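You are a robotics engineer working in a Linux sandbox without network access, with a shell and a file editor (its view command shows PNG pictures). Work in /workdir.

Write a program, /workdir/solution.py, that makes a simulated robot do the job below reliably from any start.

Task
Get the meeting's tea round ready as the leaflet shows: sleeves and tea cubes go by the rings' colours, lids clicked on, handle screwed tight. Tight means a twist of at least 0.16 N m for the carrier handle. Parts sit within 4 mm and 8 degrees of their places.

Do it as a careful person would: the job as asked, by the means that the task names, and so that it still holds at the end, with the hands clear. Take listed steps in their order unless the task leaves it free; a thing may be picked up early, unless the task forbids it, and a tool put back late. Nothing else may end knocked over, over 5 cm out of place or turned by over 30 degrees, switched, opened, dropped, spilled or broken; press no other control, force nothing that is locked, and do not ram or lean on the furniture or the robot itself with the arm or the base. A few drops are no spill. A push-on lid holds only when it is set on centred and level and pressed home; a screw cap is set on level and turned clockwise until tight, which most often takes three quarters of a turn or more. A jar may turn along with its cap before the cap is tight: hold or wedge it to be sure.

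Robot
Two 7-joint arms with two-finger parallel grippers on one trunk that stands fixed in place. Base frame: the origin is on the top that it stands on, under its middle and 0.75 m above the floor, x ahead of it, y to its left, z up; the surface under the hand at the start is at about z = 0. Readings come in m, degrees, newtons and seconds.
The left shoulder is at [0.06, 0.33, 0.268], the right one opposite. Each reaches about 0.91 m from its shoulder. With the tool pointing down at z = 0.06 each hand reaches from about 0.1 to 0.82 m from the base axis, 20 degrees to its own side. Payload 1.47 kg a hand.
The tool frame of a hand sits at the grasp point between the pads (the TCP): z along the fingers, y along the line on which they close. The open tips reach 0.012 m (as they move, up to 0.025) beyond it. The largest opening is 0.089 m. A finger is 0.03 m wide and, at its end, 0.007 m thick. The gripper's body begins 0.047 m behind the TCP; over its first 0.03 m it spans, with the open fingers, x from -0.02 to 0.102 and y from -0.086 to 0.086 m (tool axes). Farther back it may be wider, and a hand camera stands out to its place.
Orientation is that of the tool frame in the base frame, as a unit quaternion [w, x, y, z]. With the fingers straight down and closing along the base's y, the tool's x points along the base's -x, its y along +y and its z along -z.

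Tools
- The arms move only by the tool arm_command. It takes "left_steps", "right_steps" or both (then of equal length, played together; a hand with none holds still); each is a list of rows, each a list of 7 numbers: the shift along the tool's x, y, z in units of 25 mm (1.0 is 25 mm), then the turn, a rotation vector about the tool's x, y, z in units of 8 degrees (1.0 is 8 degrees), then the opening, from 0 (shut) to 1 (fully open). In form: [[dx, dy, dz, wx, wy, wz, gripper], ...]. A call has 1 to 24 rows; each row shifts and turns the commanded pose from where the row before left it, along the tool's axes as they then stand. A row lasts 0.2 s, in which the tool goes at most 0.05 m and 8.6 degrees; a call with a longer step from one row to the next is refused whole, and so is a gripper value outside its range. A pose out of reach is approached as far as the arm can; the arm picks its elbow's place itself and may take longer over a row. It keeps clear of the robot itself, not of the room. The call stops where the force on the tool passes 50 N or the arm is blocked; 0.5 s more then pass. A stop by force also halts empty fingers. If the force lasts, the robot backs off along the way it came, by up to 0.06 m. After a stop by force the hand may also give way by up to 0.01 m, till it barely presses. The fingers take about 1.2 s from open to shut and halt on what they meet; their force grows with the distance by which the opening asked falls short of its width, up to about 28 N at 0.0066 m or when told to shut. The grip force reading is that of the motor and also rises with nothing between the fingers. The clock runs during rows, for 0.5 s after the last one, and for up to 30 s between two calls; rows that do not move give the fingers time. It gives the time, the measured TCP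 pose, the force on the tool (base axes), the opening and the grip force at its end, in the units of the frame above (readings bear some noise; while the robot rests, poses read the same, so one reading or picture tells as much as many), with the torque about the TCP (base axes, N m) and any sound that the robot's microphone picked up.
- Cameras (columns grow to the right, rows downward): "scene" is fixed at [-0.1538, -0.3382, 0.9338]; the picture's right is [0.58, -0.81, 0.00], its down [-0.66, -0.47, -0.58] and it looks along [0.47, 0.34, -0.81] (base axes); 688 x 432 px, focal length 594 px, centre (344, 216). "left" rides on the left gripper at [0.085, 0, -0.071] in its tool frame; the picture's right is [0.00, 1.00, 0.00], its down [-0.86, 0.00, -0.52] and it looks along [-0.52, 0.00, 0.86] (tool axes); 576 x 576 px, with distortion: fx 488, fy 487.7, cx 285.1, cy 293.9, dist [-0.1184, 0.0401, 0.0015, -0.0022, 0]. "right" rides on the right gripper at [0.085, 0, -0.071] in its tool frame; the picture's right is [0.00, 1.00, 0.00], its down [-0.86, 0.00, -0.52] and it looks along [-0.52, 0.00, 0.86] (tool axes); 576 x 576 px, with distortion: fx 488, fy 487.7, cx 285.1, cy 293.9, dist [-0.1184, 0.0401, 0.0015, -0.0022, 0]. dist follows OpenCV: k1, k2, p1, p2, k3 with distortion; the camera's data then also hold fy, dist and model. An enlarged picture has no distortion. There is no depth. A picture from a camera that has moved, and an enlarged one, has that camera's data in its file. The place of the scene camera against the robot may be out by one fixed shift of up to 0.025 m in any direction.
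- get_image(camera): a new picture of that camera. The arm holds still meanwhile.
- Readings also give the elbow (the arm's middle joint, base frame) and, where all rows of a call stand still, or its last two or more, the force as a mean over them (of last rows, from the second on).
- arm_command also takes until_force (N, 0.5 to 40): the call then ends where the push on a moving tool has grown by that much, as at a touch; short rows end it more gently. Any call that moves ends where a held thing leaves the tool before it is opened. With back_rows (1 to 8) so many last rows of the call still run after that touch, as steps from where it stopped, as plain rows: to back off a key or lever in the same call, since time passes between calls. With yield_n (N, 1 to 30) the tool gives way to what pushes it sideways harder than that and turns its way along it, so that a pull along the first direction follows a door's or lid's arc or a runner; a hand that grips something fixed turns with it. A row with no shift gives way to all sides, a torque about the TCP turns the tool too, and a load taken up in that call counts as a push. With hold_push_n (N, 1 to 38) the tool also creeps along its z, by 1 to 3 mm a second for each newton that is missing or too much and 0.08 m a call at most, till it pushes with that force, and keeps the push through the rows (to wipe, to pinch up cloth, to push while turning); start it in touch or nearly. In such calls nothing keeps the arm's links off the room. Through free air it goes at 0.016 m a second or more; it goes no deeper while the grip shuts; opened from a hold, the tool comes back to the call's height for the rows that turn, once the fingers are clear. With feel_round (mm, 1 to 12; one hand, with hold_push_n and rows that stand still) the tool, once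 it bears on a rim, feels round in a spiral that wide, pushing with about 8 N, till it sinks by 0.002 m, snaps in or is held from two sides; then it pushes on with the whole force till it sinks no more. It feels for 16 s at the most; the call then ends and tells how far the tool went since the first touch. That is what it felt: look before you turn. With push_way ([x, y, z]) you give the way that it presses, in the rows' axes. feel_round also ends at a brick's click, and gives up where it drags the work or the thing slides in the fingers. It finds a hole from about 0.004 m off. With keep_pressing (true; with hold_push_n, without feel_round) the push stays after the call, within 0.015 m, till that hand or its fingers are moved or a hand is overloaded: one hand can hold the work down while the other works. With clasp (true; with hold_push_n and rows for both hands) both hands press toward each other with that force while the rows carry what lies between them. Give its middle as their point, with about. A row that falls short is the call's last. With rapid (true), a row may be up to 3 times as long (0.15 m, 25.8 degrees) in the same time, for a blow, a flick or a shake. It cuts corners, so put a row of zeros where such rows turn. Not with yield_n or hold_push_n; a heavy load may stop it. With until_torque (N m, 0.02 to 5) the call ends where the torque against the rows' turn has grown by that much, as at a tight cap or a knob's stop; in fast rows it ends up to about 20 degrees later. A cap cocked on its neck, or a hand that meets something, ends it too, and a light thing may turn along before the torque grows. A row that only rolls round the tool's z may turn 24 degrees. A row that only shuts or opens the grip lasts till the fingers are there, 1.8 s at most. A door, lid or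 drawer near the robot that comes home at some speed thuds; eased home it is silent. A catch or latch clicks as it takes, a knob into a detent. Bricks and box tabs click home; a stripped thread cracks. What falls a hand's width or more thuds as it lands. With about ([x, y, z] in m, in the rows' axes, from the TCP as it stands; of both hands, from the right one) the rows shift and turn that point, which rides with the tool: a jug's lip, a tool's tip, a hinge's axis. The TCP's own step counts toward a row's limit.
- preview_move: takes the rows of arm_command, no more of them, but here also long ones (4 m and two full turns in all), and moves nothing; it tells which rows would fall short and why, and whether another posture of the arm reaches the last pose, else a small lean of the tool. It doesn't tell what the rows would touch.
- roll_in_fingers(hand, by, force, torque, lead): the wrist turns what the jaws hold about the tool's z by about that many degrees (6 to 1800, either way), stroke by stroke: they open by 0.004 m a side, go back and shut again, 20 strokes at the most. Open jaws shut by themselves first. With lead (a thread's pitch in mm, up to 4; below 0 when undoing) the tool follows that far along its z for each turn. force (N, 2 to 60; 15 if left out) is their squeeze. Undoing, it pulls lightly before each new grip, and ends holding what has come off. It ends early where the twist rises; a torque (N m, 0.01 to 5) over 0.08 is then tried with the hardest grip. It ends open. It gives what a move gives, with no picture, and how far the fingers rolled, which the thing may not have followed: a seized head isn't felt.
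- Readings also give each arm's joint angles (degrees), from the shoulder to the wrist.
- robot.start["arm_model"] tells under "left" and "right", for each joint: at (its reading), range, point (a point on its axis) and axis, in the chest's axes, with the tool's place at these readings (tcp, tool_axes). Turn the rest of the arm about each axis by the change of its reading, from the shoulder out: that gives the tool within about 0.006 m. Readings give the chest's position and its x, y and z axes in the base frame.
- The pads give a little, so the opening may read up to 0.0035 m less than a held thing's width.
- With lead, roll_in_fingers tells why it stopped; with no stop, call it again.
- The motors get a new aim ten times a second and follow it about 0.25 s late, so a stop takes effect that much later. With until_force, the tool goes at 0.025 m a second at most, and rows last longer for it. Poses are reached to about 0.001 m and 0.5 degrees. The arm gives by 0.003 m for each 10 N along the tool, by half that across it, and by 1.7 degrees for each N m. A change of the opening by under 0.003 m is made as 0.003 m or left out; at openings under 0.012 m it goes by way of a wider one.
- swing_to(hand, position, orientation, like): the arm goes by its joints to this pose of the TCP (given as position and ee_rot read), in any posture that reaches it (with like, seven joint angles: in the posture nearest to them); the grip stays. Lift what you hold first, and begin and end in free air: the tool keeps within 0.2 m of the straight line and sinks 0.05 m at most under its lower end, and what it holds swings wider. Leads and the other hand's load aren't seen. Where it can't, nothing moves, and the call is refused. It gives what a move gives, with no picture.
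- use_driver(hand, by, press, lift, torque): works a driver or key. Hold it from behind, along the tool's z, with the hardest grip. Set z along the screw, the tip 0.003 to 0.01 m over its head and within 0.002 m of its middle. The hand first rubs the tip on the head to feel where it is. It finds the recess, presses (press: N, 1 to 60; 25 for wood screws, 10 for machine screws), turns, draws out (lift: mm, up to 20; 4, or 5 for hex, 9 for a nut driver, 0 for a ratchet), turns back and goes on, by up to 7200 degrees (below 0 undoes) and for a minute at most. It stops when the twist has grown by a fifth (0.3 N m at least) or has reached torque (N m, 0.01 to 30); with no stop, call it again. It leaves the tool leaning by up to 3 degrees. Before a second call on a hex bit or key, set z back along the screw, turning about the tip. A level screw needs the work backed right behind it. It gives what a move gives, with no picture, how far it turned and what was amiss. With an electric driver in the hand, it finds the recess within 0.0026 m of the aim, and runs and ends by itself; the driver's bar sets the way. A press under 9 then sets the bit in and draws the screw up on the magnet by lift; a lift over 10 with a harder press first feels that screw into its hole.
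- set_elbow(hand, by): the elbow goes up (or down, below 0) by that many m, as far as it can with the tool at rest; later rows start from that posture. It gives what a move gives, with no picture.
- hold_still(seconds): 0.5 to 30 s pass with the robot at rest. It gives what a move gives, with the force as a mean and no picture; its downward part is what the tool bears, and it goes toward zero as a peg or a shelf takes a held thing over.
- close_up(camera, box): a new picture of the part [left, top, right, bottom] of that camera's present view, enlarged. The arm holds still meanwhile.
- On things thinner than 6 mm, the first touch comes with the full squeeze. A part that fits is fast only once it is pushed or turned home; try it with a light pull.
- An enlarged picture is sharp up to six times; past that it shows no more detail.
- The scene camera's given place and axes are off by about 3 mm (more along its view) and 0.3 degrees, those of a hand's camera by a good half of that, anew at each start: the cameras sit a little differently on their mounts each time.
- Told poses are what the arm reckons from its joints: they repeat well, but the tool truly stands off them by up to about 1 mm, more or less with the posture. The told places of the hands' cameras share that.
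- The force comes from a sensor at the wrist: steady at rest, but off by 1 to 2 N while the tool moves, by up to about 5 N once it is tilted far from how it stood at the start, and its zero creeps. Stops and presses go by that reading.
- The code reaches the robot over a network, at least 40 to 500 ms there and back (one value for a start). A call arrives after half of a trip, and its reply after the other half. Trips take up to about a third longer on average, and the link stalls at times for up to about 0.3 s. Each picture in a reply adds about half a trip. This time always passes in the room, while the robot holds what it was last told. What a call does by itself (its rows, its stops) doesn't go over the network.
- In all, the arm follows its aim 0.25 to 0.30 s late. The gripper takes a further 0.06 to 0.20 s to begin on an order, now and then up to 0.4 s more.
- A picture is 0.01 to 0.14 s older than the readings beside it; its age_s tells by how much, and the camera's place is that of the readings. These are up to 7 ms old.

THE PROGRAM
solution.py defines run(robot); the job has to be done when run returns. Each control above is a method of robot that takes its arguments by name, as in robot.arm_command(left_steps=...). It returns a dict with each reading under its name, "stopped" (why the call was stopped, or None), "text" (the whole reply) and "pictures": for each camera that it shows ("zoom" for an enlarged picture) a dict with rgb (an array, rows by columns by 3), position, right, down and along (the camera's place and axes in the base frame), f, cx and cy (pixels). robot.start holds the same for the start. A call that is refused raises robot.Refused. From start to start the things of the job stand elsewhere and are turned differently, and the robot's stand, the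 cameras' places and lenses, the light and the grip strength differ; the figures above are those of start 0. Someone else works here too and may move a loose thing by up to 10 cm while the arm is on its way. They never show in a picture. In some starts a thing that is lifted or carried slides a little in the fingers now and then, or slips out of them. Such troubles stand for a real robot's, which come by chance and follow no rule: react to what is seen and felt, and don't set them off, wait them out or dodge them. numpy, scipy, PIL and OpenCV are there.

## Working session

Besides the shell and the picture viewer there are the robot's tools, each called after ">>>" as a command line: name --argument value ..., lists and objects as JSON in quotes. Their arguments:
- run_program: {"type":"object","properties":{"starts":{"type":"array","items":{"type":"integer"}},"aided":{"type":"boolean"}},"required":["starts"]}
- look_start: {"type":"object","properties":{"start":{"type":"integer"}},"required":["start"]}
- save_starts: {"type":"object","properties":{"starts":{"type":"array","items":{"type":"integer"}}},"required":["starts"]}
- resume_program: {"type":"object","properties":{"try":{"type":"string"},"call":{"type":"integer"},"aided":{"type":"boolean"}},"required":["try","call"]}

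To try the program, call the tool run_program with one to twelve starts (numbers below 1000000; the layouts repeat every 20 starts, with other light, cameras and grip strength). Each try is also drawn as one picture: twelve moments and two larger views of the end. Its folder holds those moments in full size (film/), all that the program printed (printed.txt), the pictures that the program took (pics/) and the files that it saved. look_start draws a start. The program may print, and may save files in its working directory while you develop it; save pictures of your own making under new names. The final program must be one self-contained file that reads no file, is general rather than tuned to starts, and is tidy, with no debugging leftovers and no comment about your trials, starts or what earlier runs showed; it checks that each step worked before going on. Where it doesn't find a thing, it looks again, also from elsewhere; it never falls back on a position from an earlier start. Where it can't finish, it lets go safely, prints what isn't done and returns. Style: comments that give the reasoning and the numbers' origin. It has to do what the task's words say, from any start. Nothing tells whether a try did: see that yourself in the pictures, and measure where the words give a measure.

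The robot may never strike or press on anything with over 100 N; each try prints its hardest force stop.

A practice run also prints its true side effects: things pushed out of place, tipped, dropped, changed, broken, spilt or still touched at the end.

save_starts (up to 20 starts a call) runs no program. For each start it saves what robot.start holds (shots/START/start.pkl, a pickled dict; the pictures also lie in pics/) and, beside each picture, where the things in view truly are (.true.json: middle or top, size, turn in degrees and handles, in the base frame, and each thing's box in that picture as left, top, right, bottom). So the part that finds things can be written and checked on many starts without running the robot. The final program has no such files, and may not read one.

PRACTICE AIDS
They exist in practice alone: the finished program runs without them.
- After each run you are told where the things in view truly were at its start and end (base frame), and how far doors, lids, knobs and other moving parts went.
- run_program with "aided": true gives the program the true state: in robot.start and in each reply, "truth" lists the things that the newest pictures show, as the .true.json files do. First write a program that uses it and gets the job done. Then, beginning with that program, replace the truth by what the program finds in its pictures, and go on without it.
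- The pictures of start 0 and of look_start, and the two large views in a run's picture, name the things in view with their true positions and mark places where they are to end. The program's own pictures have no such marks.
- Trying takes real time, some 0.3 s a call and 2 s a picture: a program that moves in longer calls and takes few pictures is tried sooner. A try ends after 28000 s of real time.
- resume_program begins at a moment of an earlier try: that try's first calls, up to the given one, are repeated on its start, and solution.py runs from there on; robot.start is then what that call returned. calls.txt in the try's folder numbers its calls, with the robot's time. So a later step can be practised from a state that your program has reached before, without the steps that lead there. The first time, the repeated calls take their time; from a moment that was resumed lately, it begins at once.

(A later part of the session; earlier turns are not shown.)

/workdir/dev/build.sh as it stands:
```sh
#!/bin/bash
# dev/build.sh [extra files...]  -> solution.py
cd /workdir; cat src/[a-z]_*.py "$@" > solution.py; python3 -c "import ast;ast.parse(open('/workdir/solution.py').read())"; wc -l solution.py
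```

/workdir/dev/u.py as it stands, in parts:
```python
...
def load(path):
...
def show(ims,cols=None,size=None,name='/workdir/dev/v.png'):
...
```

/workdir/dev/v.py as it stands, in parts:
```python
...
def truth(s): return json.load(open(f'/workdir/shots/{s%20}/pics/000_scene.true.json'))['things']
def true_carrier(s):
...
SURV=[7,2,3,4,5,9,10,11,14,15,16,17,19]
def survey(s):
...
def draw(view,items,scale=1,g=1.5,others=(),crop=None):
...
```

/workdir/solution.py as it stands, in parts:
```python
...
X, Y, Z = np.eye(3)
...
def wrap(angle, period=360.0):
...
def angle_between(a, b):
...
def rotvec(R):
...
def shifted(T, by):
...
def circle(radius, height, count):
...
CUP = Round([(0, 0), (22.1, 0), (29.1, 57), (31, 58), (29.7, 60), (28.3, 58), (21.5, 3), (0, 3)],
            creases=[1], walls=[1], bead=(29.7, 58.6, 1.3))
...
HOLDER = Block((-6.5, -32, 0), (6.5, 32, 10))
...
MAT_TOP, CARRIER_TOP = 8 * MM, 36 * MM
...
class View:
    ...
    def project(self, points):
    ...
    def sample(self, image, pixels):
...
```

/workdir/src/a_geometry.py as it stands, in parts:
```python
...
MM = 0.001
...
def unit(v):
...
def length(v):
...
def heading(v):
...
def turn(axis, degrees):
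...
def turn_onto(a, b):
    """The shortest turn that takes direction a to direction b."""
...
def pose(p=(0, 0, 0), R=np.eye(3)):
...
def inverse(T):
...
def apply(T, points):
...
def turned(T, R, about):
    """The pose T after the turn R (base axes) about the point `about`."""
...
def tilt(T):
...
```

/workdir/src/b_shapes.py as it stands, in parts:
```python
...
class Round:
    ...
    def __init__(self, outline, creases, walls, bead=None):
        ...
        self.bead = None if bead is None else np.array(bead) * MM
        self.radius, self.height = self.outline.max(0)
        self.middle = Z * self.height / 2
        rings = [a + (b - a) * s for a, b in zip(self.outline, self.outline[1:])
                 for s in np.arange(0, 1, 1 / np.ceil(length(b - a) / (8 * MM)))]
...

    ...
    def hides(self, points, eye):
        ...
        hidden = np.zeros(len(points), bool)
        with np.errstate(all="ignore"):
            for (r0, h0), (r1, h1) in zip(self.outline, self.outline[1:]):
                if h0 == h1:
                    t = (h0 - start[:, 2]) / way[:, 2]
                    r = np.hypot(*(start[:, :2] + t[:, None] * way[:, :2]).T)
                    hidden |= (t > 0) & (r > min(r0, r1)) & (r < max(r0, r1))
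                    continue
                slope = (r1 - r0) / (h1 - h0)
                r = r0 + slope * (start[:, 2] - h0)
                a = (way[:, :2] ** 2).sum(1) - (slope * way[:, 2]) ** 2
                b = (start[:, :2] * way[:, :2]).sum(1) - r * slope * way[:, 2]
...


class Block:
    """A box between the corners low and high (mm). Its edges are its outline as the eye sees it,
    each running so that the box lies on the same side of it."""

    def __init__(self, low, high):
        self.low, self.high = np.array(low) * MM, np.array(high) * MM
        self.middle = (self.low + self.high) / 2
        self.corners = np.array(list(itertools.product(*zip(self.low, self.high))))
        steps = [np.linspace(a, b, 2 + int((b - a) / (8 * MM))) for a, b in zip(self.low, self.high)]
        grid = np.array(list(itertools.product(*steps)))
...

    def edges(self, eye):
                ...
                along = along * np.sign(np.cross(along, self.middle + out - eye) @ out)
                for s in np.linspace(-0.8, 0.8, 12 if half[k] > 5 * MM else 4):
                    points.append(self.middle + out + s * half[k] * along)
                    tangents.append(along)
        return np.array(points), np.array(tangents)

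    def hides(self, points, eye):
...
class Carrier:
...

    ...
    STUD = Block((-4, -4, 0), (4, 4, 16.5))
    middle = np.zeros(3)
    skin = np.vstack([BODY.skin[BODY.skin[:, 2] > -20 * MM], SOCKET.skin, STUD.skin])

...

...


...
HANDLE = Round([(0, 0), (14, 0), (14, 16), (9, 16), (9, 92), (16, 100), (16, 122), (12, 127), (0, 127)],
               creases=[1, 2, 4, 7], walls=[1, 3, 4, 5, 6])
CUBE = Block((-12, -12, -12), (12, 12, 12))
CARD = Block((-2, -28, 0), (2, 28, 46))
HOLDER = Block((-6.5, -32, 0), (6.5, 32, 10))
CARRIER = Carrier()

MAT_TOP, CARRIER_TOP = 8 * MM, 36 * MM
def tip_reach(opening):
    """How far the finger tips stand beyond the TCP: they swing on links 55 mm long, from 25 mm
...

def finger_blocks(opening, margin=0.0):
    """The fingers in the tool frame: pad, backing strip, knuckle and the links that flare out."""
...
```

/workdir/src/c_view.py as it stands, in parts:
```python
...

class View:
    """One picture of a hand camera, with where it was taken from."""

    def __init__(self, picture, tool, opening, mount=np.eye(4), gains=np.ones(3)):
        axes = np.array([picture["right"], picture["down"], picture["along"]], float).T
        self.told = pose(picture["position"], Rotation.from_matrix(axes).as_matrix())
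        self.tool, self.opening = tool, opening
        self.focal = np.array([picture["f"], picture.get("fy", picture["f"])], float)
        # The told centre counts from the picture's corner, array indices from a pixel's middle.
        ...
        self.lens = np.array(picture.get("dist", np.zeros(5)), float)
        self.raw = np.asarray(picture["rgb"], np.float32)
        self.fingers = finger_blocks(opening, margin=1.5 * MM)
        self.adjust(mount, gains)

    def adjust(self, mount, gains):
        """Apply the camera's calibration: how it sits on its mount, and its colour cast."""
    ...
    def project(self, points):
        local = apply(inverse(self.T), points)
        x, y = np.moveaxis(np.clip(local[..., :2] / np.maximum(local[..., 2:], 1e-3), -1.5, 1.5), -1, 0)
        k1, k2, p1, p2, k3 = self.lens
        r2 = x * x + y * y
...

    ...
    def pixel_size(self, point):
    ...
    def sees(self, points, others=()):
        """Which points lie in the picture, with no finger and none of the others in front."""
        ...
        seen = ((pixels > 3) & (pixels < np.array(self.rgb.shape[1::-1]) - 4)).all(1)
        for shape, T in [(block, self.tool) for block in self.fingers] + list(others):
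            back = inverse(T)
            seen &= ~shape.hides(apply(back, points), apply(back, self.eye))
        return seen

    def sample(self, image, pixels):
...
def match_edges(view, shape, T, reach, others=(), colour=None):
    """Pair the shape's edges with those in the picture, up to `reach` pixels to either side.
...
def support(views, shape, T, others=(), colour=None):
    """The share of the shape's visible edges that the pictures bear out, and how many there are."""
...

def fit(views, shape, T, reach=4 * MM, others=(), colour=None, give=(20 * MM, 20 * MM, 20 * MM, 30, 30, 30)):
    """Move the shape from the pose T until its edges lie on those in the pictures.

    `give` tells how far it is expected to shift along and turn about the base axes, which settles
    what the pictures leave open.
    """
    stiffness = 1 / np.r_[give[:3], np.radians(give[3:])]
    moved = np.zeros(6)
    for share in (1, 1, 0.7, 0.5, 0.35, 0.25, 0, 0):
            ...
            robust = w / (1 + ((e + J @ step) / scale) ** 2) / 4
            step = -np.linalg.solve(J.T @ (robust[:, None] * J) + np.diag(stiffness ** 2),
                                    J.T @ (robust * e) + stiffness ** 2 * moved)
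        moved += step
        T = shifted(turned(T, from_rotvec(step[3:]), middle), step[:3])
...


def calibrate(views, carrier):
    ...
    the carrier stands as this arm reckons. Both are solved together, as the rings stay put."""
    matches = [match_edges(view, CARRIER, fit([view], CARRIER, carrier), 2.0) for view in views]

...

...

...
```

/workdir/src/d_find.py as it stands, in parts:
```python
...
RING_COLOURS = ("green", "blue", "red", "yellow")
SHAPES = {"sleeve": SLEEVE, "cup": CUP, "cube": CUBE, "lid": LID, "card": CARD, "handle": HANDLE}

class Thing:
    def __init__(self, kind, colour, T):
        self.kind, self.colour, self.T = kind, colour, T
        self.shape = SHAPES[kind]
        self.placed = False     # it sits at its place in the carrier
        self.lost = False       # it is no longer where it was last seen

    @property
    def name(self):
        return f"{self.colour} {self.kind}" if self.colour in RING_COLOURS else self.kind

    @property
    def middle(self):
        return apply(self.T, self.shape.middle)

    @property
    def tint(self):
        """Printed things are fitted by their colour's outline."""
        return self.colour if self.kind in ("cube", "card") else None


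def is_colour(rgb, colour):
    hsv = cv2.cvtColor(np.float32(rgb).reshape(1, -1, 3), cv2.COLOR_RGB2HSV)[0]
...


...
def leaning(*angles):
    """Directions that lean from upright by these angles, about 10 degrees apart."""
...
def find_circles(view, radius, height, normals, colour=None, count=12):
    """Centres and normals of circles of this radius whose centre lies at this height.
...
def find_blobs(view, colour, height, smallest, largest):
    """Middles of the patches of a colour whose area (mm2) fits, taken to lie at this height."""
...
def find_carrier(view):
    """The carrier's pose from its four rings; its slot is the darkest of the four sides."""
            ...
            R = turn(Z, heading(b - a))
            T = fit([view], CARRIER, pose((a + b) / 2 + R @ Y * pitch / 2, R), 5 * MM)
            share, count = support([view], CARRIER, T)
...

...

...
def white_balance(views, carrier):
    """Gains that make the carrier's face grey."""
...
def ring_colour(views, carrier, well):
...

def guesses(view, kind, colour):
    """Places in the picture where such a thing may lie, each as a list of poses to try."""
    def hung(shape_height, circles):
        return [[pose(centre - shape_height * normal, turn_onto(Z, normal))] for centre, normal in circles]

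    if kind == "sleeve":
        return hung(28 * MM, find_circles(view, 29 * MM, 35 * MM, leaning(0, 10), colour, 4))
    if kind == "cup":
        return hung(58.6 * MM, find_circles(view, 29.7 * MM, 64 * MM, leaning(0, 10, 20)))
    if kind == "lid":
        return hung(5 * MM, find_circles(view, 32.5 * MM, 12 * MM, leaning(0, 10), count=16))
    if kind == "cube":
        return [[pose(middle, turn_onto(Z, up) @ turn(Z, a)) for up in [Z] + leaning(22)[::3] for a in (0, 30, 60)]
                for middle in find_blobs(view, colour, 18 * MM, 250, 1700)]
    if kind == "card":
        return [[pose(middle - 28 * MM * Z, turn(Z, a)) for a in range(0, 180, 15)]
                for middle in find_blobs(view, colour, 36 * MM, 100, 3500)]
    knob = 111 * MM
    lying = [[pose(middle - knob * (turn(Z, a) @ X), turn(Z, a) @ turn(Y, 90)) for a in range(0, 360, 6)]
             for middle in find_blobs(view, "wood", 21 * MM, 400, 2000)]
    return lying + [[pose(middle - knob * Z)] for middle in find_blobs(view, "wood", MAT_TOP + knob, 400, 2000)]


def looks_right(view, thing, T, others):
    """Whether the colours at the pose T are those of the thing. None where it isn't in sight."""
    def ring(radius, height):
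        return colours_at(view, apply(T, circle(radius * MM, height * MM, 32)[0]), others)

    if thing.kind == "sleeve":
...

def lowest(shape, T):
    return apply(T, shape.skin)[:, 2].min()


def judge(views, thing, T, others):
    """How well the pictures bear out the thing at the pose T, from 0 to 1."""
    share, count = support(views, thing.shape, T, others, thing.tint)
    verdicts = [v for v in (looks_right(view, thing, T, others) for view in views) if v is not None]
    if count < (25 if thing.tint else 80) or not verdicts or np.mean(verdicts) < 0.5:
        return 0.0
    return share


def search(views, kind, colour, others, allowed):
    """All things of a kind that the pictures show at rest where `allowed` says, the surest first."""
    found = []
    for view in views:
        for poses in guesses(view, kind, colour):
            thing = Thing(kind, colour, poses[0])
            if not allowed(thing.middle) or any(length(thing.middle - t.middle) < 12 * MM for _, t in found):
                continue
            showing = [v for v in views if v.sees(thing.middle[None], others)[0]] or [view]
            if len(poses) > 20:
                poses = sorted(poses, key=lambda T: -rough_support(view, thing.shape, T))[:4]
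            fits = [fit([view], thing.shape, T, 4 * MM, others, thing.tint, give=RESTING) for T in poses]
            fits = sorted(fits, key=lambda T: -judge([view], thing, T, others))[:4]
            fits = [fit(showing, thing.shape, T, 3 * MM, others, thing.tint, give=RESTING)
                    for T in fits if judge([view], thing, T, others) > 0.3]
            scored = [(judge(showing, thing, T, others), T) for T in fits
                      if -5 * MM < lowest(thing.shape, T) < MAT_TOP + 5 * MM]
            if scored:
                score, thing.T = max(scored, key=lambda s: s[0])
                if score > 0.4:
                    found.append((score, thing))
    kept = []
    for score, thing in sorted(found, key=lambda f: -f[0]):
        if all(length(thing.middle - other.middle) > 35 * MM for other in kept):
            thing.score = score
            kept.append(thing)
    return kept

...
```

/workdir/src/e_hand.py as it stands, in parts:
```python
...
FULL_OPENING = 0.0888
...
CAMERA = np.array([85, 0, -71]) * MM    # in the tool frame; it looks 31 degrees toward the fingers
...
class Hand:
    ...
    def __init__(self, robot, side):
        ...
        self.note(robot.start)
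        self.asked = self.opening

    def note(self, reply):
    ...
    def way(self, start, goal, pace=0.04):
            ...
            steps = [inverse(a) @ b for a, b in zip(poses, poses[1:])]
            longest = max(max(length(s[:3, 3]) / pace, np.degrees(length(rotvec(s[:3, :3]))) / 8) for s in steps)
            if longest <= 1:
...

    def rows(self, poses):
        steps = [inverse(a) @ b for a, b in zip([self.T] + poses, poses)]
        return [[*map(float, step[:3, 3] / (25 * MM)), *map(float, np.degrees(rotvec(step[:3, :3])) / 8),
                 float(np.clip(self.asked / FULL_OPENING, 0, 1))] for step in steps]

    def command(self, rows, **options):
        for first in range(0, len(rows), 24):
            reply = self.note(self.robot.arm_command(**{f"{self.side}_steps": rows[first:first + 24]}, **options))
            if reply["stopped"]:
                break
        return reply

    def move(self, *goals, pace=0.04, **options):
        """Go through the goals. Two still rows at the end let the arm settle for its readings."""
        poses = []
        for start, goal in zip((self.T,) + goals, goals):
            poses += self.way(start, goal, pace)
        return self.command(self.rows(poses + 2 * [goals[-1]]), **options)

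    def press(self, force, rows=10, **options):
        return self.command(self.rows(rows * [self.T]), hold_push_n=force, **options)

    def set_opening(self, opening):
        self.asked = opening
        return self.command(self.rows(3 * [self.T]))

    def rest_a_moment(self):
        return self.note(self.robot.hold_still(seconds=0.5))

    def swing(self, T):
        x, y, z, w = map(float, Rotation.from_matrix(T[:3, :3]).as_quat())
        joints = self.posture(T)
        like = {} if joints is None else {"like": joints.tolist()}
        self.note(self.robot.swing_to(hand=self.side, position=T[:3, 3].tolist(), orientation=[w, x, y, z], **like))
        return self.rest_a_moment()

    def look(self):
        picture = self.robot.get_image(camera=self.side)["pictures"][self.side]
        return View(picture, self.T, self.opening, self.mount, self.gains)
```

View /workdir/dev/v.png

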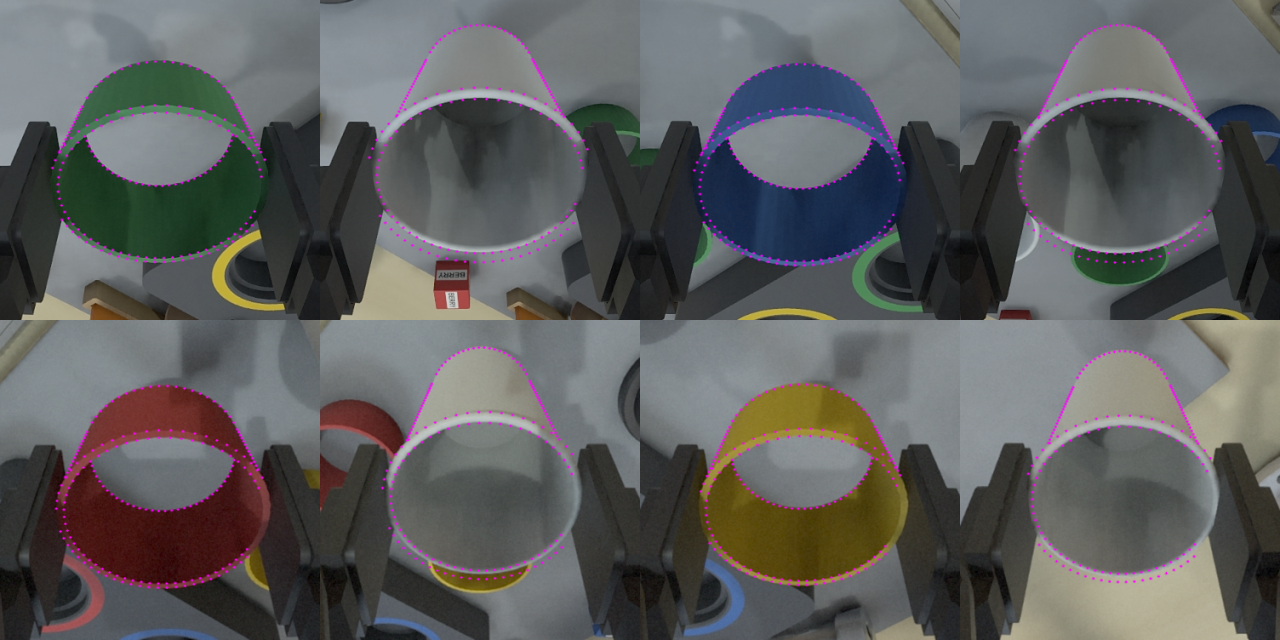

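```bash
cd /workdir; python3 - <<'EOF'
import re
def sub(path,old,new,count=1):
    s=open(path).read(); assert s.count(old)>=1,(path,old); open(path,'w').write(s.replace(old,new,count))
B='src/b_shapes.py'
sub(B,'''class Block:
    """A box between the corners low and high (mm). Its edges are its outline as the eye sees it,
    each running so that the box lies on the same side of it."""

    def __init__(self, low, high):
        self.low, self.high = np.array(low) * MM, np.array(high) * MM
        self.middle = (self.low + self.high) / 2
''','''class Squeezed:
    """A soft shape as it looks between the pads: narrower by `ratio` along the direction `across`."""

    def __init__(self, shape, across, ratio):
        self.shape, self.middle = shape, shape.middle
        self.scale = np.eye(3) - (1 - ratio) * np.outer(across, across)

    def edges(self, eye):
        points, tangents = self.shape.edges(np.linalg.solve(self.scale, eye))
        return points @ self.scale, unit(tangents @ self.scale)


class Block:
    """A box between the corners low and high (mm). Its edges are its outline as the eye sees it,
    each running so that the box lies on the same side of it; those under `hidden` (mm) are left out."""

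    def __init__(self, low, high, hidden=-np.inf):
        self.low, self.high, self.hidden = np.array(low) * MM, np.array(high) * MM, hidden * MM
        self.middle, self.size = (self.low + self.high) / 2, length(self.high - self.low)
''')
sub(B,'''                for s in np.linspace(-0.8, 0.8, 12 if half[k] > 5 * MM else 4):
                    points.append(self.middle + out + s * half[k] * along)
                    tangents.append(along)
        return np.array(points), np.array(tangents)
''','''                s = np.linspace(-0.8, 0.8, 12 if half[k] > 5 * MM else 4)[:, None]
                points.append(self.middle + out + s * half[k] * along)
                tangents.append(np.tile(along, (len(s), 1)))
        points, tangents = np.vstack(points), np.vstack(tangents)
        return points[points[:, 2] > self.hidden], tangents[points[:, 2] > self.hidden]
''')
sub(B,'''        self.radius, self.height = self.outline.max(0)
        self.middle = Z * self.height / 2
''','''        self.radius, self.height = self.outline.max(0)
        self.middle, self.size = Z * self.height / 2, np.hypot(2 * self.radius, self.height)
''')
sub(B,'''    middle = np.zeros(3)
''','''    middle, size = np.zeros(3), BODY.size
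''')
sub(B,'''CARD = Block((-2, -28, 0), (2, 28, 46))
''','''CARD = Block((-2, -28, 0), (2, 28, 46))
STANDING_CARD = Block((-2, -28, 0), (2, 28, 46), hidden=13)     # its foot is in the holder or the slot
''')
s=open(B).read()
s=s[:s.index('def finger_blocks')]+'''def gripper_boxes(opening):
    """The gripper as boxes in the tool frame: an array of their low and high corners.

    The first ten are the fingers: pad, backing strip, knuckle and the two links that flare out,
    for either side. Then come the body, the wrist and the camera.
    """
    w, tip = opening / 2 / MM, tip_reach(opening) / MM
    finger = [(15.5, w, w + 7, tip - 38, tip), (8, w + 7, w + 13, tip - 39, tip - 7),
              (14, w + 2, w + 19, tip - 52, tip - 38), (8, w + 15, w + 30, tip - 66, tip - 46),
              (8, w + 25, min(w + 50, 86), -85, tip - 56)]
    boxes = [[(-x, min(s * y0, s * y1), z0), (x, max(s * y0, s * y1), z1)]
             for x, y0, y1, z0, z1 in finger for s in (-1, 1)]
    boxes += [[(-33, -51, -68), (33, 51, -47)], [(-52, -55, -260), (52, 55, -68)], [(25, -20, -120), (106, 20, -52)]]
    return np.array(boxes) * MM


def corners(boxes):
    return np.array([corner for low, high in boxes for corner in itertools.product(*zip(low, high))])


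def gap(boxes, points):
    """The least distance from the boxes to the points, up to 30 mm; below zero if one is inside."""
    points = points[((points > boxes.min((0, 1)) - 30 * MM) & (points < boxes.max((0, 1)) + 30 * MM)).all(1)]
    over = np.maximum(boxes[:, :1] - points, points - boxes[:, 1:])
    return (np.linalg.norm(np.maximum(over, 0), axis=2) + np.minimum(over.max(2), 0)).min(initial=30 * MM)


def crosses(boxes, points, eye):
    """Which lines of sight from the eye to the points pass through one of the boxes."""
    with np.errstate(all="ignore"):
        t = (boxes[:, :, None] - points) / (eye - points)
    enter, leave = t.min(1).max(2), t.max(1).min(2)
    return ((enter < leave) & (leave > 0) & (enter < 1)).any(0)


'''
s=s.replace('''        with np.errstate(all="ignore"):
            t = (np.array([self.low, self.high])[:, None] - points) / (eye - points)
        enter, leave = t.min(0).max(1), t.max(0).min(1)
        return (enter < leave) & (leave > 0) & (enter < 1)

    def distance(self, points):
        """How far the points lie outside the box; below zero inside."""
        over = np.maximum(self.low - points, points - self.high)
        return np.linalg.norm(np.maximum(over, 0), axis=-1) + np.minimum(over.max(-1), 0)
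''','''        return crosses(np.array([[self.low, self.high]]), points, eye)
''').replace('''        self.corners = np.array(list(itertools.product(*zip(self.low, self.high))))
''','')
open(B,'w').write(s)

C='src/c_view.py'
sub(C,'''        self.raw = np.asarray(picture["rgb"], np.float32)
        self.fingers = finger_blocks(opening, margin=1.5 * MM)
''','''        self.raw = np.asarray(picture["rgb"], np.uint8)
        self.fingers = gripper_boxes(opening)[:10] + np.array([[-1.0], [1.0]]) * MM
''')
sub(C,'''    def __init__(self, picture, tool, opening, mount=np.eye(4), gains=np.ones(3)):
        axes = np.array([picture["right"], picture["down"], picture["along"]], float).T
        self.told = pose(picture["position"], Rotation.from_matrix(axes).as_matrix())
        self.tool, self.opening = tool, opening
''','''    def __init__(self, picture, tool, opening, mount=np.eye(4), gains=np.ones(3)):
        self.told, self.tool = camera_pose(picture), tool
''')
sub(C,'''class View:''','''def camera_pose(picture):
    axes = np.array([picture["right"], picture["down"], picture["along"]], float).T
    return pose(picture["position"], Rotation.from_matrix(axes).as_matrix())


class View:''')
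sub(C,'''        for shape, T in [(block, self.tool) for block in self.fingers] + list(others):
            back = inverse(T)
            seen &= ~shape.hides(apply(back, points), apply(back, self.eye))
        return seen
''','''        back = inverse(self.tool)
        seen &= ~crosses(self.fingers, apply(back, points), apply(back, self.eye))
        ways = unit(points - self.eye)
        for shape, T in others:
            toward = apply(T, shape.middle) - self.eye
            near = seen & (toward @ toward - (ways @ toward) ** 2 < (0.55 * shape.size) ** 2)
            if near.any():
                back = inverse(T)
                seen[near] = ~shape.hides(apply(back, points[near]), apply(back, self.eye))
        return seen
''')
sub(C,'''        x, y = np.moveaxis(np.clip(local[..., :2] / np.maximum(local[..., 2:], 1e-3), -1.5, 1.5), -1, 0)
''','''        x, y = np.clip(local[..., :2] / np.maximum(local[..., 2:], 1e-3), -1.5, 1.5).T
''')
sub(C,'''def fit(views, shape, T, reach=4 * MM, others=(), colour=None, give=(20 * MM, 20 * MM, 20 * MM, 30, 30, 30)):
    """Move the shape from the pose T until its edges lie on those in the pictures.

    `give` tells how far it is expected to shift along and turn about the base axes, which settles
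    what the pictures leave open.
    """
    stiffness = 1 / np.r_[give[:3], np.radians(give[3:])]
''','''def fit(views, shape, T, give, reach=4 * MM, others=(), colour=None, axes=np.eye(3)):
    """Move the shape from the pose T until its edges lie on those in the pictures.

    `give` tells how far it is expected to shift along (mm) and turn about the axes, which settles
    what the pictures leave open.
    """
    both = np.kron(np.eye(2), axes)
    stiffness = both @ np.diag(np.r_[np.array(give[:3]) * MM, np.radians(give[3:])] ** -2) @ both.T
''')
sub(C,'''            step = -np.linalg.solve(J.T @ (robust[:, None] * J) + np.diag(stiffness ** 2),
                                    J.T @ (robust * e) + stiffness ** 2 * moved)
''','''            step = -np.linalg.solve(J.T @ (robust[:, None] * J) + stiffness, J.T @ (robust * e) + stiffness @ moved)
''')
sub(C,'''fit([view], CARRIER, carrier), 2.0)''','''fit([view], CARRIER, carrier, (20, 20, 20, 5, 5, 5)), 2.0)''')

D='src/d_find.py'
s=open(D).read()
s=s.replace('''T = fit([view], CARRIER, pose((a + b) / 2 + R @ Y * pitch / 2, R), 5 * MM)''','''T = fit([view], CARRIER, pose((a + b) / 2 + R @ Y * pitch / 2, R), (20, 20, 10, 2, 2, 10), 5 * MM)''')
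s=s[:s.index('class Thing:')]+'''class Thing:
    def __init__(self, kind, colour):
        self.kind, self.colour, self.shape = kind, colour, SHAPES[kind]
        self.T = None           # where it was last seen
        self.lost = True        # it is not known to be there
        self.place = None       # the pose in the carrier's frame that it has been put into
        # Printed things are fitted by their colour's outline.
        self.tint = colour if kind in ("cube", "card") else None
        self.outline = STANDING_CARD if kind == "card" else self.shape

    @property
    def name(self):
        return f"{self.colour} {self.kind}" if self.colour in RING_COLOURS else self.kind

    @property
    def middle(self):
        return apply(self.T, self.shape.middle)


'''+s[s.index('def is_colour'):]
s=s[:s.index('def guesses')]+'''def guesses(view, kind, colour):
    """Places in the picture where such a thing may lie, each as a list of poses to try."""
    def hung(rim, circles):
        return [[pose(centre - rim * up, turn_onto(Z, up)) for up in (normal, Z)] for centre, normal in circles]

    if kind == "sleeve":
        return hung(28 * MM, find_circles(view, 29 * MM, 35 * MM, leaning(0, 10), colour, 4))
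    if kind == "cup":
        return hung(58.6 * MM, find_circles(view, 29.7 * MM, 64 * MM, leaning(0, 10, 20)))
    if kind == "lid":
        return hung(5 * MM, find_circles(view, 32.5 * MM, 12 * MM, leaning(0, 10), count=16))
    if kind == "cube":
        return [cube_poses(middle) for middle in find_blobs(view, colour, 18 * MM, 250, 1700)]
    if kind == "card":
        return [[pose(middle - 28 * MM * Z, turn(Z, a)) for a in range(0, 180, 15)]
                for middle in find_blobs(view, colour, 36 * MM, 100, 3500)]
    knob = 111 * MM
    lying = [[pose(middle - knob * (turn(Z, a) @ X), turn(Z, a) @ turn(Y, 90)) for a in range(0, 360, 4)]
             for middle in find_blobs(view, "wood", 20 * MM, 400, 2000)]
    return lying + [[pose(middle - knob * Z)] for middle in find_blobs(view, "wood", MAT_TOP + knob, 400, 2000)]


def cube_poses(middle):
    """A cube lies flat, or askew on the mat's edge."""
    return [pose(middle, turn_onto(Z, up) @ turn(Z, a)) for up in [Z] + leaning(22)[::2] for a in (0, 30, 60)]


'''+s[s.index('def looks_right'):s.index('def lowest')]+'''def lowest(shape, T):
    return apply(T, shape.skin)[:, 2].min()


def judge(views, thing, T, others):
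    """How well the pictures bear out the thing at the pose T, from 0 to 1."""
    share, count = support(views, thing.outline, T, others, thing.tint)
    verdicts = [v for v in (looks_right(view, thing, T, others) for view in views) if v is not None]
    if count < (20 if thing.tint else 70) or not verdicts or np.mean(verdicts) < 0.5:
        return 0.0
    return share


def upright(thing, T):
    """The same pose told so that z points up, where the thing is alike either way."""
    if thing.kind != "cube":
        return T
    up = max((side * axis for axis in (X, Y, Z) for side in (-1, 1)), key=lambda axis: T[2, :3] @ axis)
    return T @ pose(R=turn_onto(Z, up))


def best_pose(views, thing, starts, others, reach=4 * MM):
    """The best of the fits from these starts, with its score. Most things stand level, so a fit
    that is nearly level is made so, and a level one wins a near tie."""
    def rough(T):
        clear = np.hstack([match_edges(view, thing.outline, T, reach / view.pixel_size(T[:3, 3]), colour=thing.tint)[3]
                           for view in views])
        return clear.sum() / max(len(clear), 40)

    scored = []
    for T in sorted(starts, key=rough)[-6:] if len(starts) > 30 else starts:
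        T = upright(thing, fit(views, thing.outline, T, (20, 20, 4, 15, 15, 30), reach, others, thing.tint))
        level = tilt(T) < 4
        if level:
            T = turned(T, turn_onto(T[:3, 2], Z), apply(T, thing.shape.middle))
            T = fit(views, thing.outline, T, (20, 20, 4, 0.1, 0.1, 30), reach / 2, others, thing.tint)
        scored.append((judge(views, thing, T, others), 0.04 * level, T))
    score, _, T = max(scored, key=lambda s: s[0] + s[1])
    return score, T


def search(views, thing, others, allowed):
    """The poses of all such things that the pictures show where `allowed` says, the surest first."""
    found, tried = [], []
    for view in views:
        for starts in guesses(view, thing.kind, thing.colour):
            middle = apply(starts[0], thing.shape.middle)
            if not allowed(middle) or any(length(middle - sure) < 20 * MM for sure in tried):
                continue
            score, T = best_pose([view], thing, starts, others)
            showing = [v for v in views if v.sees(apply(T, thing.shape.middle)[None], others)[0]]
            if score > 0.35 and showing:
                score, T = best_pose(showing, thing, [T], others, 3 * MM)
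                if score > 0.5 and -6 * MM < lowest(thing.shape, T) < MAT_TOP + 6 * MM:
                    found.append((score, T))
                    tried += [apply(T, thing.shape.middle)] * int(score > 0.8)
    kept = []
    for score, T in sorted(found, key=lambda f: -f[0]):
        if all(length(apply(T, thing.shape.middle) - apply(other, thing.shape.middle)) > 35 * MM for _, other in kept):
            kept.append((score, T))
    return kept


'''
open(D,'w').write(s)
EOF
cat > dev/d1.py <<'EOF'
from v import *
M=pickle.load(open('/workdir/dev/mounts.pkl','rb'))
NAME={'sleeve':'sleeve','cup':'small tea cup','cube':'cube','lid':'lid','card':'card','handle':'handle'}
def world(s):
    S=survey(s); C=find_carrier(S['left'][0][3]); err=np.round((C-true_carrier(s))[:3,3]*1000),round(heading(C[:3,0]),1)
    vs=[]
    for h in S:
        g=white_balance(S[h][1],C)
        for v in S[h][0]+S[h][1]: v.adjust(M[s,h],g)
        vs+=S[h][0]
    C=true_carrier(s); others=[(CARRIER,C)]; things=[]
    for kind,colour,n in [('cup',None,4)]+[('sleeve',c,1) for c in RING_COLOURS]+[('card','orange',1),('handle',None,1)]+[('cube',c,1) for c in RING_COLOURS]+[('lid',None,4)]:
        cloud=np.vstack([apply(T,sh.skin) for sh,T in others])
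        def allowed(p):
            l=apply(inverse(C),p); return p[0]>0.03 and l[0]<0.14 and abs(l[1])<0.56 and np.hypot(*(cloud-p)[:,:2].T).min()>{'lid':.02,'cup':.015,'sleeve':.015}.get(kind,.004)
        f=search(vs,Thing(kind,colour),others,allowed)
        for i,(sc,T) in enumerate(f):
            t=Thing(kind,colour); t.T=T; t.score=sc; t.extra=i>=n; things.append(t)
            if i<n: others.append((t.shape,T))
        if len(f)<n: print('   MISSING',kind,colour,len(f))
    return vs,things,err,[ring_colour(S['left'][1],C,w)[0] for w in CARRIER.WELLS]
if __name__=='__main__':
  for s in map(int,sys.argv[1:]) if sys.argv[1:] else SURV:
    t0=time.time(); vs,things,err,rc=world(s); o=[]
    for t in things:
        c=[(length(np.array(u['centre'])-t.middle),u) for u in truth(s) if NAME[t.kind] in u['name'] and (t.colour not in RING_COLOURS or t.colour in u['name'])]
        d,u=min(c,key=lambda a:a[0]) if c else (9,None)
        ti=tilt(t.T)
        bad=t.extra or d>0.003 or t.score<0.62 or abs(ti-u['tilt']%90)>5
        if bad: o.append(f"{'X' if t.extra else ''}{t.name} {t.score:.2f} "+(f"d{d*1000:.1f} t{ti:.0f}/{u['tilt']}" if d<.02 else f"@{np.round(t.middle*1000).astype(int).tolist()} t{ti:.0f}"))
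    print(s,'%.0fs'%(time.time()-t0),*err,''.join(rc),'|',' | '.join(o),flush=True)
EOF
cd dev; export OMP_NUM_THREADS=1 OPENBLAS_NUM_THREADS=1; (python3 d1.py 7 2 3 4 5 9 10 > /tmp/a.txt 2>&1 &  python3 d1.py 11 14 15 16 17 19 > /tmp/b.txt 2>&1; wait); cat /tmp/a.txt /tmp/b.txt
```

```text
7 19s [1. 0. 0.] 0.0 byrg | handle 0.86 @[225, -5, 70] t0 | blue cube 0.63 d2.0 t8/0 | lid 0.84 @[347, -328, 15] t0
2 19s [-0. -2.  0.] 0.0 byrg | handle 0.87 @[184, -28, 19] t93 | lid 0.84 d3.3 t5/11 | lid 0.80 @[340, -194, 15] t8 | lid 0.80 d2.6 t6/12 | lid 0.77 d1.9 t5/10 | Xlid 0.53 @[457, 213, 9] t5
3 21s [-2. -2.  0.] -0.2 byrg | card 0.83 d3.3 t9/0 | handle 0.84 @[210, -36, 18] t93 | lid 0.86 @[317, -358, 14] t7 | lid 0.79 d1.7 t7/14
4 29s [-2. -2.  0.] -0.3 byrg | card 0.71 d4.8 t0/0 | handle 0.77 @[198, -26, 17] t93 | Xhandle 0.55 @[170, -22, 65] t0 | blue cube 0.62 d3.2 t24/25 | red cube 0.60 d1.7 t22/28 | lid 0.86 d2.0 t8/0 | lid 0.86 d5.8 t7/0 | lid 0.84 d2.0 t9/0 | lid 0.74 @[316, -411, 13] t8
5 20s [1. 1. 0.] 0.2 byrg | card 0.79 d2.7 t9/0 | handle 0.93 @[201, -34, 20] t84 | lid 0.94 @[344, -298, 16] t0 | Xlid 0.53 @[455, 213, 11] t5
9 21s [-0. -0.  0.] 0.0 byrg | handle 0.92 @[227, -23, 22] t89 | lid 0.94 @[362, -256, 16] t0 | lid 0.82 d9.1 t0/11 | Xlid 0.50 @[456, 214, 12] t0 | Xlid 0.50 @[353, 214, 14] t16
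10 16s [ 2. -0.  0.] -0.2 byrg | handle 0.95 @[225, 95, 71] t0 | lid 0.96 @[357, -200, 16] t0 | Xlid 0.51 @[353, 313, 17] t15
11 26s [2. 1. 0.] -0.1 byrg | red sleeve 0.81 d3.1 t0/0 | card 0.74 d2.0 t5/0 | handle 0.87 @[205, -94, 18] t84 | green cube 0.70 d9.2 t41/90 | red cube 0.66 d2.4 t16/22 | yellow cube 0.83 d3.5 t0/0 | lid 0.92 @[358, -299, 15] t0 | lid 0.87 d3.0 t0/0 | lid 0.81 d4.0 t6/0
14 24s [ 1. -1.  0.] -0.2 byrg | card 0.75 d1.2 t6/0 | handle 0.74 @[192, 28, 19] t93 | red cube 0.60 d2.1 t14/19 | lid 0.78 @[315, -359, 9] t6
15 25s [-3. -0.  0.] -0.1 byrg | card 0.80 d2.0 t9/0 | handle 0.82 @[161, 52, 21] t89 | yellow cube 0.87 d3.4 t0/0 | lid 0.77 @[279, -305, 11] t0
   MISSING handle None 0
16 15s [ 2. -1.  0.] 0.0 byrg | lid 0.84 d2.4 t8/0 | lid 0.82 d3.3 t0/11 | lid 0.80 d8.2 t4/13 | lid 0.74 @[332, -456, 11] t6
17 23s [1. 0. 0.] 0.2 byrg | handle 0.90 @[176, 33, 22] t89 | Xhandle 0.50 @[161, 27, 69] t0 | green cube 0.67 d1.8 t18/90 | lid 0.88 d2.9 t10/0 | lid 0.84 @[266, -298, 17] t9
19 20s [-1.  1.  0.] -0.1 byrg | handle 0.87 @[205, -51, 18] t94 | lid 0.91 @[326, -348, 16] t0 | lid 0.77 d3.3 t8/11 | lid 0.77 d2.5 t6/12 | Xlid 0.50 @[456, 212, 13] t10
```

```bash
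cd /workdir/dev; export OMP_NUM_THREADS=1 OPENBLAS_NUM_THREADS=1; cat > t5.py <<'EOF'
from v import *
M=pickle.load(open('/workdir/dev/mounts.pkl','rb'))
s=16;S=survey(s); C=true_carrier(s); ims=[]
for h in S:
    g=white_balance(S[h][1],C); v=S[h][0][2]; v.adjust(M[s,h],g); t=Thing('handle',None)
    for st in guesses(v,'handle',None):
        sc,T=best_pose([v],t,st,[]); print(h,np.round(apply(st[0],HANDLE.middle)*1000),sc,np.round(T[:3,3]*1000),round(tilt(T)),round(lowest(HANDLE,T)*1000,1),support([v],HANDLE,T))
        if len(st)>1 and T[0,3]<0.13: ims.append(draw(v,[(HANDLE,T)],2,crop=(apply(T,HANDLE.middle),0.08)))
show(ims,2,400)
EOF
python3 t5.py;  python3 -m cProfile -s tottime d1.py 7 | head -22
```

```text
left [174.  -0.  20.] 0.37871855 [306. -72.  26.] 94 2.6 (np.float32(0.37871855), 274)
left [  19. -147.   20.] 0.92113096 [ 79. -38.  13.] 89 -0.1 (np.float32(0.92113096), 283)
left [216.   7.  72.] 0.5392827 [213.   5.   8.] 0 7.6 (np.float32(0.5392827), 117)
left [  98. -105.   72.] 0.31559595 [ 100. -106.    9.] 0 8.6 (np.float32(0.31559595), 236)
right [  20. -149.   20.] 0.8503505 [ 81. -39.  19.] 93 -3.8 (np.float32(0.8503505), 274)
right [176.  -1.  20.] 0.40333053 [301. -81.  10.] 80 -3.1 (np.float32(0.40333053), 276)
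right [  99. -144.   72.] 0.37892205 [  89. -145.    8.] 5 7.0 (np.float32(0.37892205), 173)
right [218. -31.  72.] 0.0 [219. -27.   6.] 0 6.1 (np.float32(0.42209604), 210)
7 25s [1. 0. 0.] 0.0 byrg | handle 0.86 @[225, -5, 70] t0 | blue cube 0.63 d2.0 t8/0 | lid 0.84 @[347, -328, 15] t0
         12816959 function calls (12792755 primitive calls) in 25.068 seconds

   Ordered by: internal time

   ncalls  tottime  percall  cumtime  percall filename:lineno(function)
   347648    2.908    0.000    2.908    0.000 {method 'reduce' of 'numpy.ufunc' objects}
    54489    1.915    0.000    3.307    0.000 <string>:316(project)
     6081    1.485    0.000    2.073    0.000 <string>:141(hides)
     8200    1.289    0.000   16.821    0.002 <string>:372(match_edges)
    41192    0.888    0.000    0.888    0.000 {remap}
    50022    0.827    0.000    2.568    0.000 numeric.py:1556(cross)
    48798    0.801    0.000    1.901    0.000 <string>:391(<genexpr>)
       49    0.767    0.016    2.090    0.043 <string>:543(find_circles)
   190532    0.765    0.000    0.807    0.000 <string>:75(apply)
      722    0.745    0.001   17.368    0.024 <string>:421(fit)
     9583    0.713    0.000    4.358    0.000 <string>:337(sees)
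     3904    0.644    0.000    2.450    0.001 <string>:186(edges)
   303022    0.595    0.000    0.938    0.000 numeric.py:1420(normalize_axis_tuple)
    13392    0.573    0.000    1.983    0.000 <string>:279(crosses)
     4206    0.565    0.000    5.020    0.001 <string>:119(edges)
   150066    0.413    0.000    1.526    0.000 numeric.py:1482(moveaxis)
```

```bash
cd /workdir; python3 - <<'EOF'
def sub(path,old,new,count=1):
    s=open(path).read(); assert s.count(old)>=1,(path,old); open(path,'w').write(s.replace(old,new,count))
sub('src/d_find.py','''            middle = apply(starts[0], thing.shape.middle)
''','''            middle = np.mean([apply(T, thing.shape.middle) for T in starts], 0)
''')
s=open('src/d_find.py').read()
s+='''def turned_to_mark(view, T):
    """A lid's pose with x toward its sip mark: an 8 mm patch on the top ring that stands out."""
    ring = apply(T, circle(23.2 * MM, 17 * MM, 120)[0])
    grey = view.sample(view.tone, view.project(ring)).mean(1)
    near, round_about = (np.median([np.roll(grey, k) for k in range(-n, n + 1)], 0) for n in (2, 12))
    stands_out = sum(np.roll(np.abs(near - round_about), k) for k in range(-3, 4))
    return T @ pose(R=turn(Z, 3 * (np.argmax(stands_out * view.sees(ring)) + 0.5)))


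'''
open('src/d_find.py','w').write(s)

H='src/e_hand.py'
s=open(H).read()
s=s[:s.index('    # Moves')]+'''    # Moves

    def rows(self, poses):
        steps = [inverse(a) @ b for a, b in zip([self.T] + poses, poses)]
        return [[*map(float, step[:3, 3] / (25 * MM)), *map(float, np.degrees(rotvec(step[:3, :3])) / 8),
                 float(np.clip(self.asked / FULL_OPENING, 0, 1))] for step in steps]

    def command(self, poses, **options):
        reply = self.note(self.robot.arm_command(**{f"{self.side}_steps": self.rows(poses)}, **options))
        self.stop = reply["stopped"] or ""
        return reply

    def can_follow(self, goals):
        """Whether the arm can go through these goals from where it is, by its own reckoning."""
        poses = []
        for start, goal in zip([self.T] + goals, goals):
            poses += self.way(start, goal)[::-1][::4][:5][::-1]
        return "every row is in reach" in self.robot.preview_move(**{f"{self.side}_steps": self.rows(poses[:24])})["text"]

    def move(self, goal, pace=0.04, **options):
        """Go to the goal; False if a touch or a block stopped the hand on the way.

        The robot also stops when it feels a thing leave the fingers. It feels that all the time
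        in the light grip that soft things need, so the move goes on and pictures tell the truth.
        """
        for _ in range(12):
            poses = self.way(self.T, goal, pace)
            self.command(poses[:24], **options)
            if self.stop and "left the tool" not in self.stop:
                return False
            if len(poses) <= 24 and not self.stop:
                return True
        return False

    def settle(self, goal):
        """Go to the goal, then trim off the millimetre by which a move may miss."""
        for _ in range(4):
            self.command(self.way(self.T, goal) + 2 * [goal])
            miss = inverse(self.T) @ goal
            if length(miss[:3, 3]) < 0.35 * MM and np.degrees(length(rotvec(miss[:3, :3]))) < 0.3:
                return

    def press(self, force, **options):
        """Push along the fingers for a good second; gives what the microphone heard."""
        return self.command(6 * [self.T], hold_push_n=force, **options).get("heard") or ""

    def set_opening(self, opening):
        self.asked = opening
        for _ in range(4):
            if not self.command(2 * [self.T])["stopped"]:
                return

    def swing(self, T):
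        """Go to T by the joints, into the usual posture. Only high up in free air."""
        x, y, z, w = map(float, Rotation.from_matrix(T[:3, :3]).as_quat())
        joints = self.posture(T)
        like = {} if joints is None else {"like": joints.tolist()}
        self.note(self.robot.swing_to(hand=self.side, position=T[:3, 3].tolist(), orientation=[w, x, y, z], **like))

    def look(self):
        """A picture, taken once the arm has come to rest."""
        self.note(self.robot.hold_still(seconds=0.5))
        picture = self.robot.get_image(camera=self.side)["pictures"][self.side]
        return View(picture, self.T, self.opening, self.mount, self.gains)


'''
s=s.replace('''        self.asked = self.opening
''','''        self.asked, self.stop = self.opening, ""
''').replace("np.degrees(length(rotvec(s[:3, :3]))) / 8) for s","np.degrees(length(rotvec(s[:3, :3]))) / 8.2) for s")
open(H,'w').write(s)
EOF
cat > src/f_bench.py <<'EOF'
# ------------------------------------------------------------------------------------ the bench

class Unfinished(Exception):
    """The job can't be carried on."""


# In the carrier's frame as first found: the leaflet, whose foot stands 135 mm behind the stud and
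# which leans back by 29 degrees, and free spots on the mat. In the base frame: the trunk's foot.
LEAFLET = Block((0, -215, 0), (4, 215, 320)), pose((0.135, 0, -CARRIER_TOP), turn(Y, 29))
MAT_SPOTS = [(x, side * y, MAT_TOP - CARRIER_TOP) for x in (-0.11, -0.04, 0.03) for y in (0.19, 0.26, 0.33)
             for side in (-1, 1)]
TRUNK = [(Block((0, -52, 0), (80, 52, 110)), np.eye(4)), (Block((0, -30, 110), (30, 30, 280)), np.eye(4))]

# Where a camera is held to look straight down: x, y out from the carrier to the hand's side, and
# the height. From 0.44 m it takes in 0.5 m across. The first four cover the hand's half.
LOOKOUTS = [(0.40, 0.12, 0.44), (0.42, 0.34, 0.44), (0.24, 0.32, 0.44), (0.20, 0.08, 0.44),
            (0.36, -0.03, 0.37), (0.31, 0.22, 0.37), (0.33, 0.46, 0.40), (0.20, -0.04, 0.40), (0.22, 0.50, 0.44)]

# Pictures bear out a thing that is there by 0.6 or more, and an empty place by 0.35 or less.
SEEN, GONE = 0.5, 0.35


class Bench:
    """What is known of the table, the ways to bring that up to date, and safe travel over it."""

    def __init__(self, robot):
        self.hands = [Hand(robot, "left"), Hand(robot, "right")]
        self.working = set(self.hands)      # the hands that are over the table
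        self.carrier = self.home = None     # the carrier's pose now, and as first found
        self.fixtures = list(TRUNK)
        self.held = None
        self.things = ([Thing("cup", None) for _ in range(4)] + [Thing("sleeve", c) for c in RING_COLOURS]
                       + [Thing("card", "orange"), Thing("handle", None)]
                       + [Thing("cube", c) for c in RING_COLOURS] + [Thing("lid", None) for _ in range(4)])

    def bodies(self, *but):
        """All that stands on the table, as (shape, pose)."""
        standing = [t for t in self.things if not t.lost and t is not self.held and t not in but]
        return [(CARRIER, self.carrier)] + self.fixtures + [(t.shape, t.T) for t in standing]

    def occluders(self, *but):
        return [(shape, T) for shape, T in self.bodies(*but) if shape is not HOLDER]

    def cloud(self, *but):
        return np.vstack([apply(T, shape.skin) for shape, T in self.bodies(*but)])

    def move_carrier(self, T):
        for thing in self.things:
            if thing.place is not None:
                thing.T = T @ inverse(self.carrier) @ thing.T
        self.carrier = T

    # Travel

    def use(self, hand):
        """Only one hand works at a time. The other waits high up beside its own shoulder."""
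        for other in self.working - {hand}:
            self.rise(other)
            other.swing(pose((0.25, other.sign * 0.58, 0.32), pointing(other.sign * 20)))
        self.working = {hand} - {None}

    def rise(self, hand):
        """Straight up to where a swing, which may sink by 0.05 m, clears the standing handle."""
        if hand.T[2, 3] < 0.28:
            hand.move(shifted(hand.T, (0.3 - hand.T[2, 3]) * Z))

    def route(self, hand, start, goal, opening, load=None, but=()):
        """Goals that lead up, across and down, with 18 mm of air under the hand and its load
        (points in the tool frame) and about as much beside them."""
        cell, corner = 6 * MM, np.array([-0.3, -1.0])
        heights = np.full((220, 340), MAT_TOP, np.float32)
        cloud = self.cloud(*but)
        np.maximum.at(heights, tuple(((cloud[:, :2] - corner) / cell).astype(int).T), cloud[:, 2])
        heights = cv2.dilate(heights, np.ones((5, 5), np.uint8))
        points = np.vstack([Block(low / MM, high / MM).skin for low, high in gripper_boxes(opening)[[0, 1, 4, 5, 10, 12]]]
                           + ([] if load is None else [load]))
        needed = 0
        for T in [start] + hand.way(start, goal, 0.015):
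            world = apply(T, points)
            under = heights[tuple(np.clip((world[:, :2] - corner) / cell, 0, 219.9 + Y[:2] * 120).astype(int).T)]
            needed = max(needed, T[2, 3] + (under + 18 * MM - world[:, 2]).max())
        up, down = ([shifted(T, (needed - T[2, 3]) * Z)] * int(needed > T[2, 3] + 2 * MM) for T in (start, goal))
        return up + down + [goal]

    def travel(self, hand, goal, load=None):
        self.use(hand)
        for leg in self.route(hand, hand.T, goal, max(hand.asked, hand.opening), load):
            if not hand.move(leg):
                raise Unfinished(f"the {hand.side} hand was stopped on its way ({hand.stop})")

    # Looking

    def look_down(self, hand, x, y, height):
        """A picture straight down from a lookout; None if the arm can't get there."""
        self.use(hand)
        self.rise(hand)
        middle = 0 if self.home is None else self.home[1, 3]
        R = pointing(-hand.sign * 90, 31)
        try:
            hand.swing(pose(np.array([x, middle + hand.sign * y, height]) - R @ CAMERA, R))
        except hand.robot.Refused:
            return None
        return hand.look()

    def find_carrier(self, hands):
        for lookout, hand in itertools.product(LOOKOUTS, hands):
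            view = self.look_down(hand, *lookout)
            found = view and find_carrier(view)
            if found is not None:
                return found
        raise Unfinished("the carrier was not found")

    def calibrate(self, hand):
        """Look at the carrier from four sides, for the camera's mount and colour cast."""
        self.use(hand)
        views = []
        for roll in (-130, -45, 45, 130):
            R = pointing(heading(self.carrier[:3, 3] - hand.base) + hand.sign * roll)
            hand.swing(pose(self.carrier[:3, 3] * (1, 1, 0) + 0.03 * R[:, 0] + 0.21 * Z, R))
            views.append(hand.look())
        hand.mount, self.carrier = calibrate(views, self.carrier)
        hand.gains = white_balance(views, self.carrier)
        for view in views:
            view.adjust(hand.mount, hand.gains)
        return [ring_colour(views, self.carrier, well) for well in CARRIER.WELLS]

    def survey(self):
        """Find the carrier, calibrate both cameras on it and find the parts. Gives the rings' colours."""
        self.carrier = self.home = self.find_carrier(self.hands)
        self.fixtures.append((LEAFLET[0], self.home @ LEAFLET[1]))
        views = []
        for hand in self.hands:
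            rings = self.calibrate(hand)
            views += [self.look_down(hand, *lookout) for lookout in LOOKOUTS[:4]]
        if set(rings) != set(RING_COLOURS):
            raise Unfinished("the rings' colours were not made out")
        self.search([view for view in views if view])
        return rings

    def search(self, views):
        """Look for all the lost things in these pictures."""
        for name in dict.fromkeys(t.name for t in self.things if t.lost):
            lost = [t for t in self.things if t.lost and t.name == name]
            # Two things can't share a place: none lies nearer to a middle than the thing's own flank.
            room = {"lid": 20, "cup": 15, "sleeve": 15}.get(lost[0].kind, 4) * MM
            cloud = self.cloud()

            def allowed(point):
                x, y, _ = apply(inverse(self.home), point)
                return point[0] > 0.03 and x < 0.14 and abs(y) < 0.56 and np.hypot(*(cloud - point)[:, :2].T).min() > room

            for thing, (_, T) in zip(lost, search(views, lost[0], self.occluders(), allowed)):
                thing.T, thing.lost = T, False
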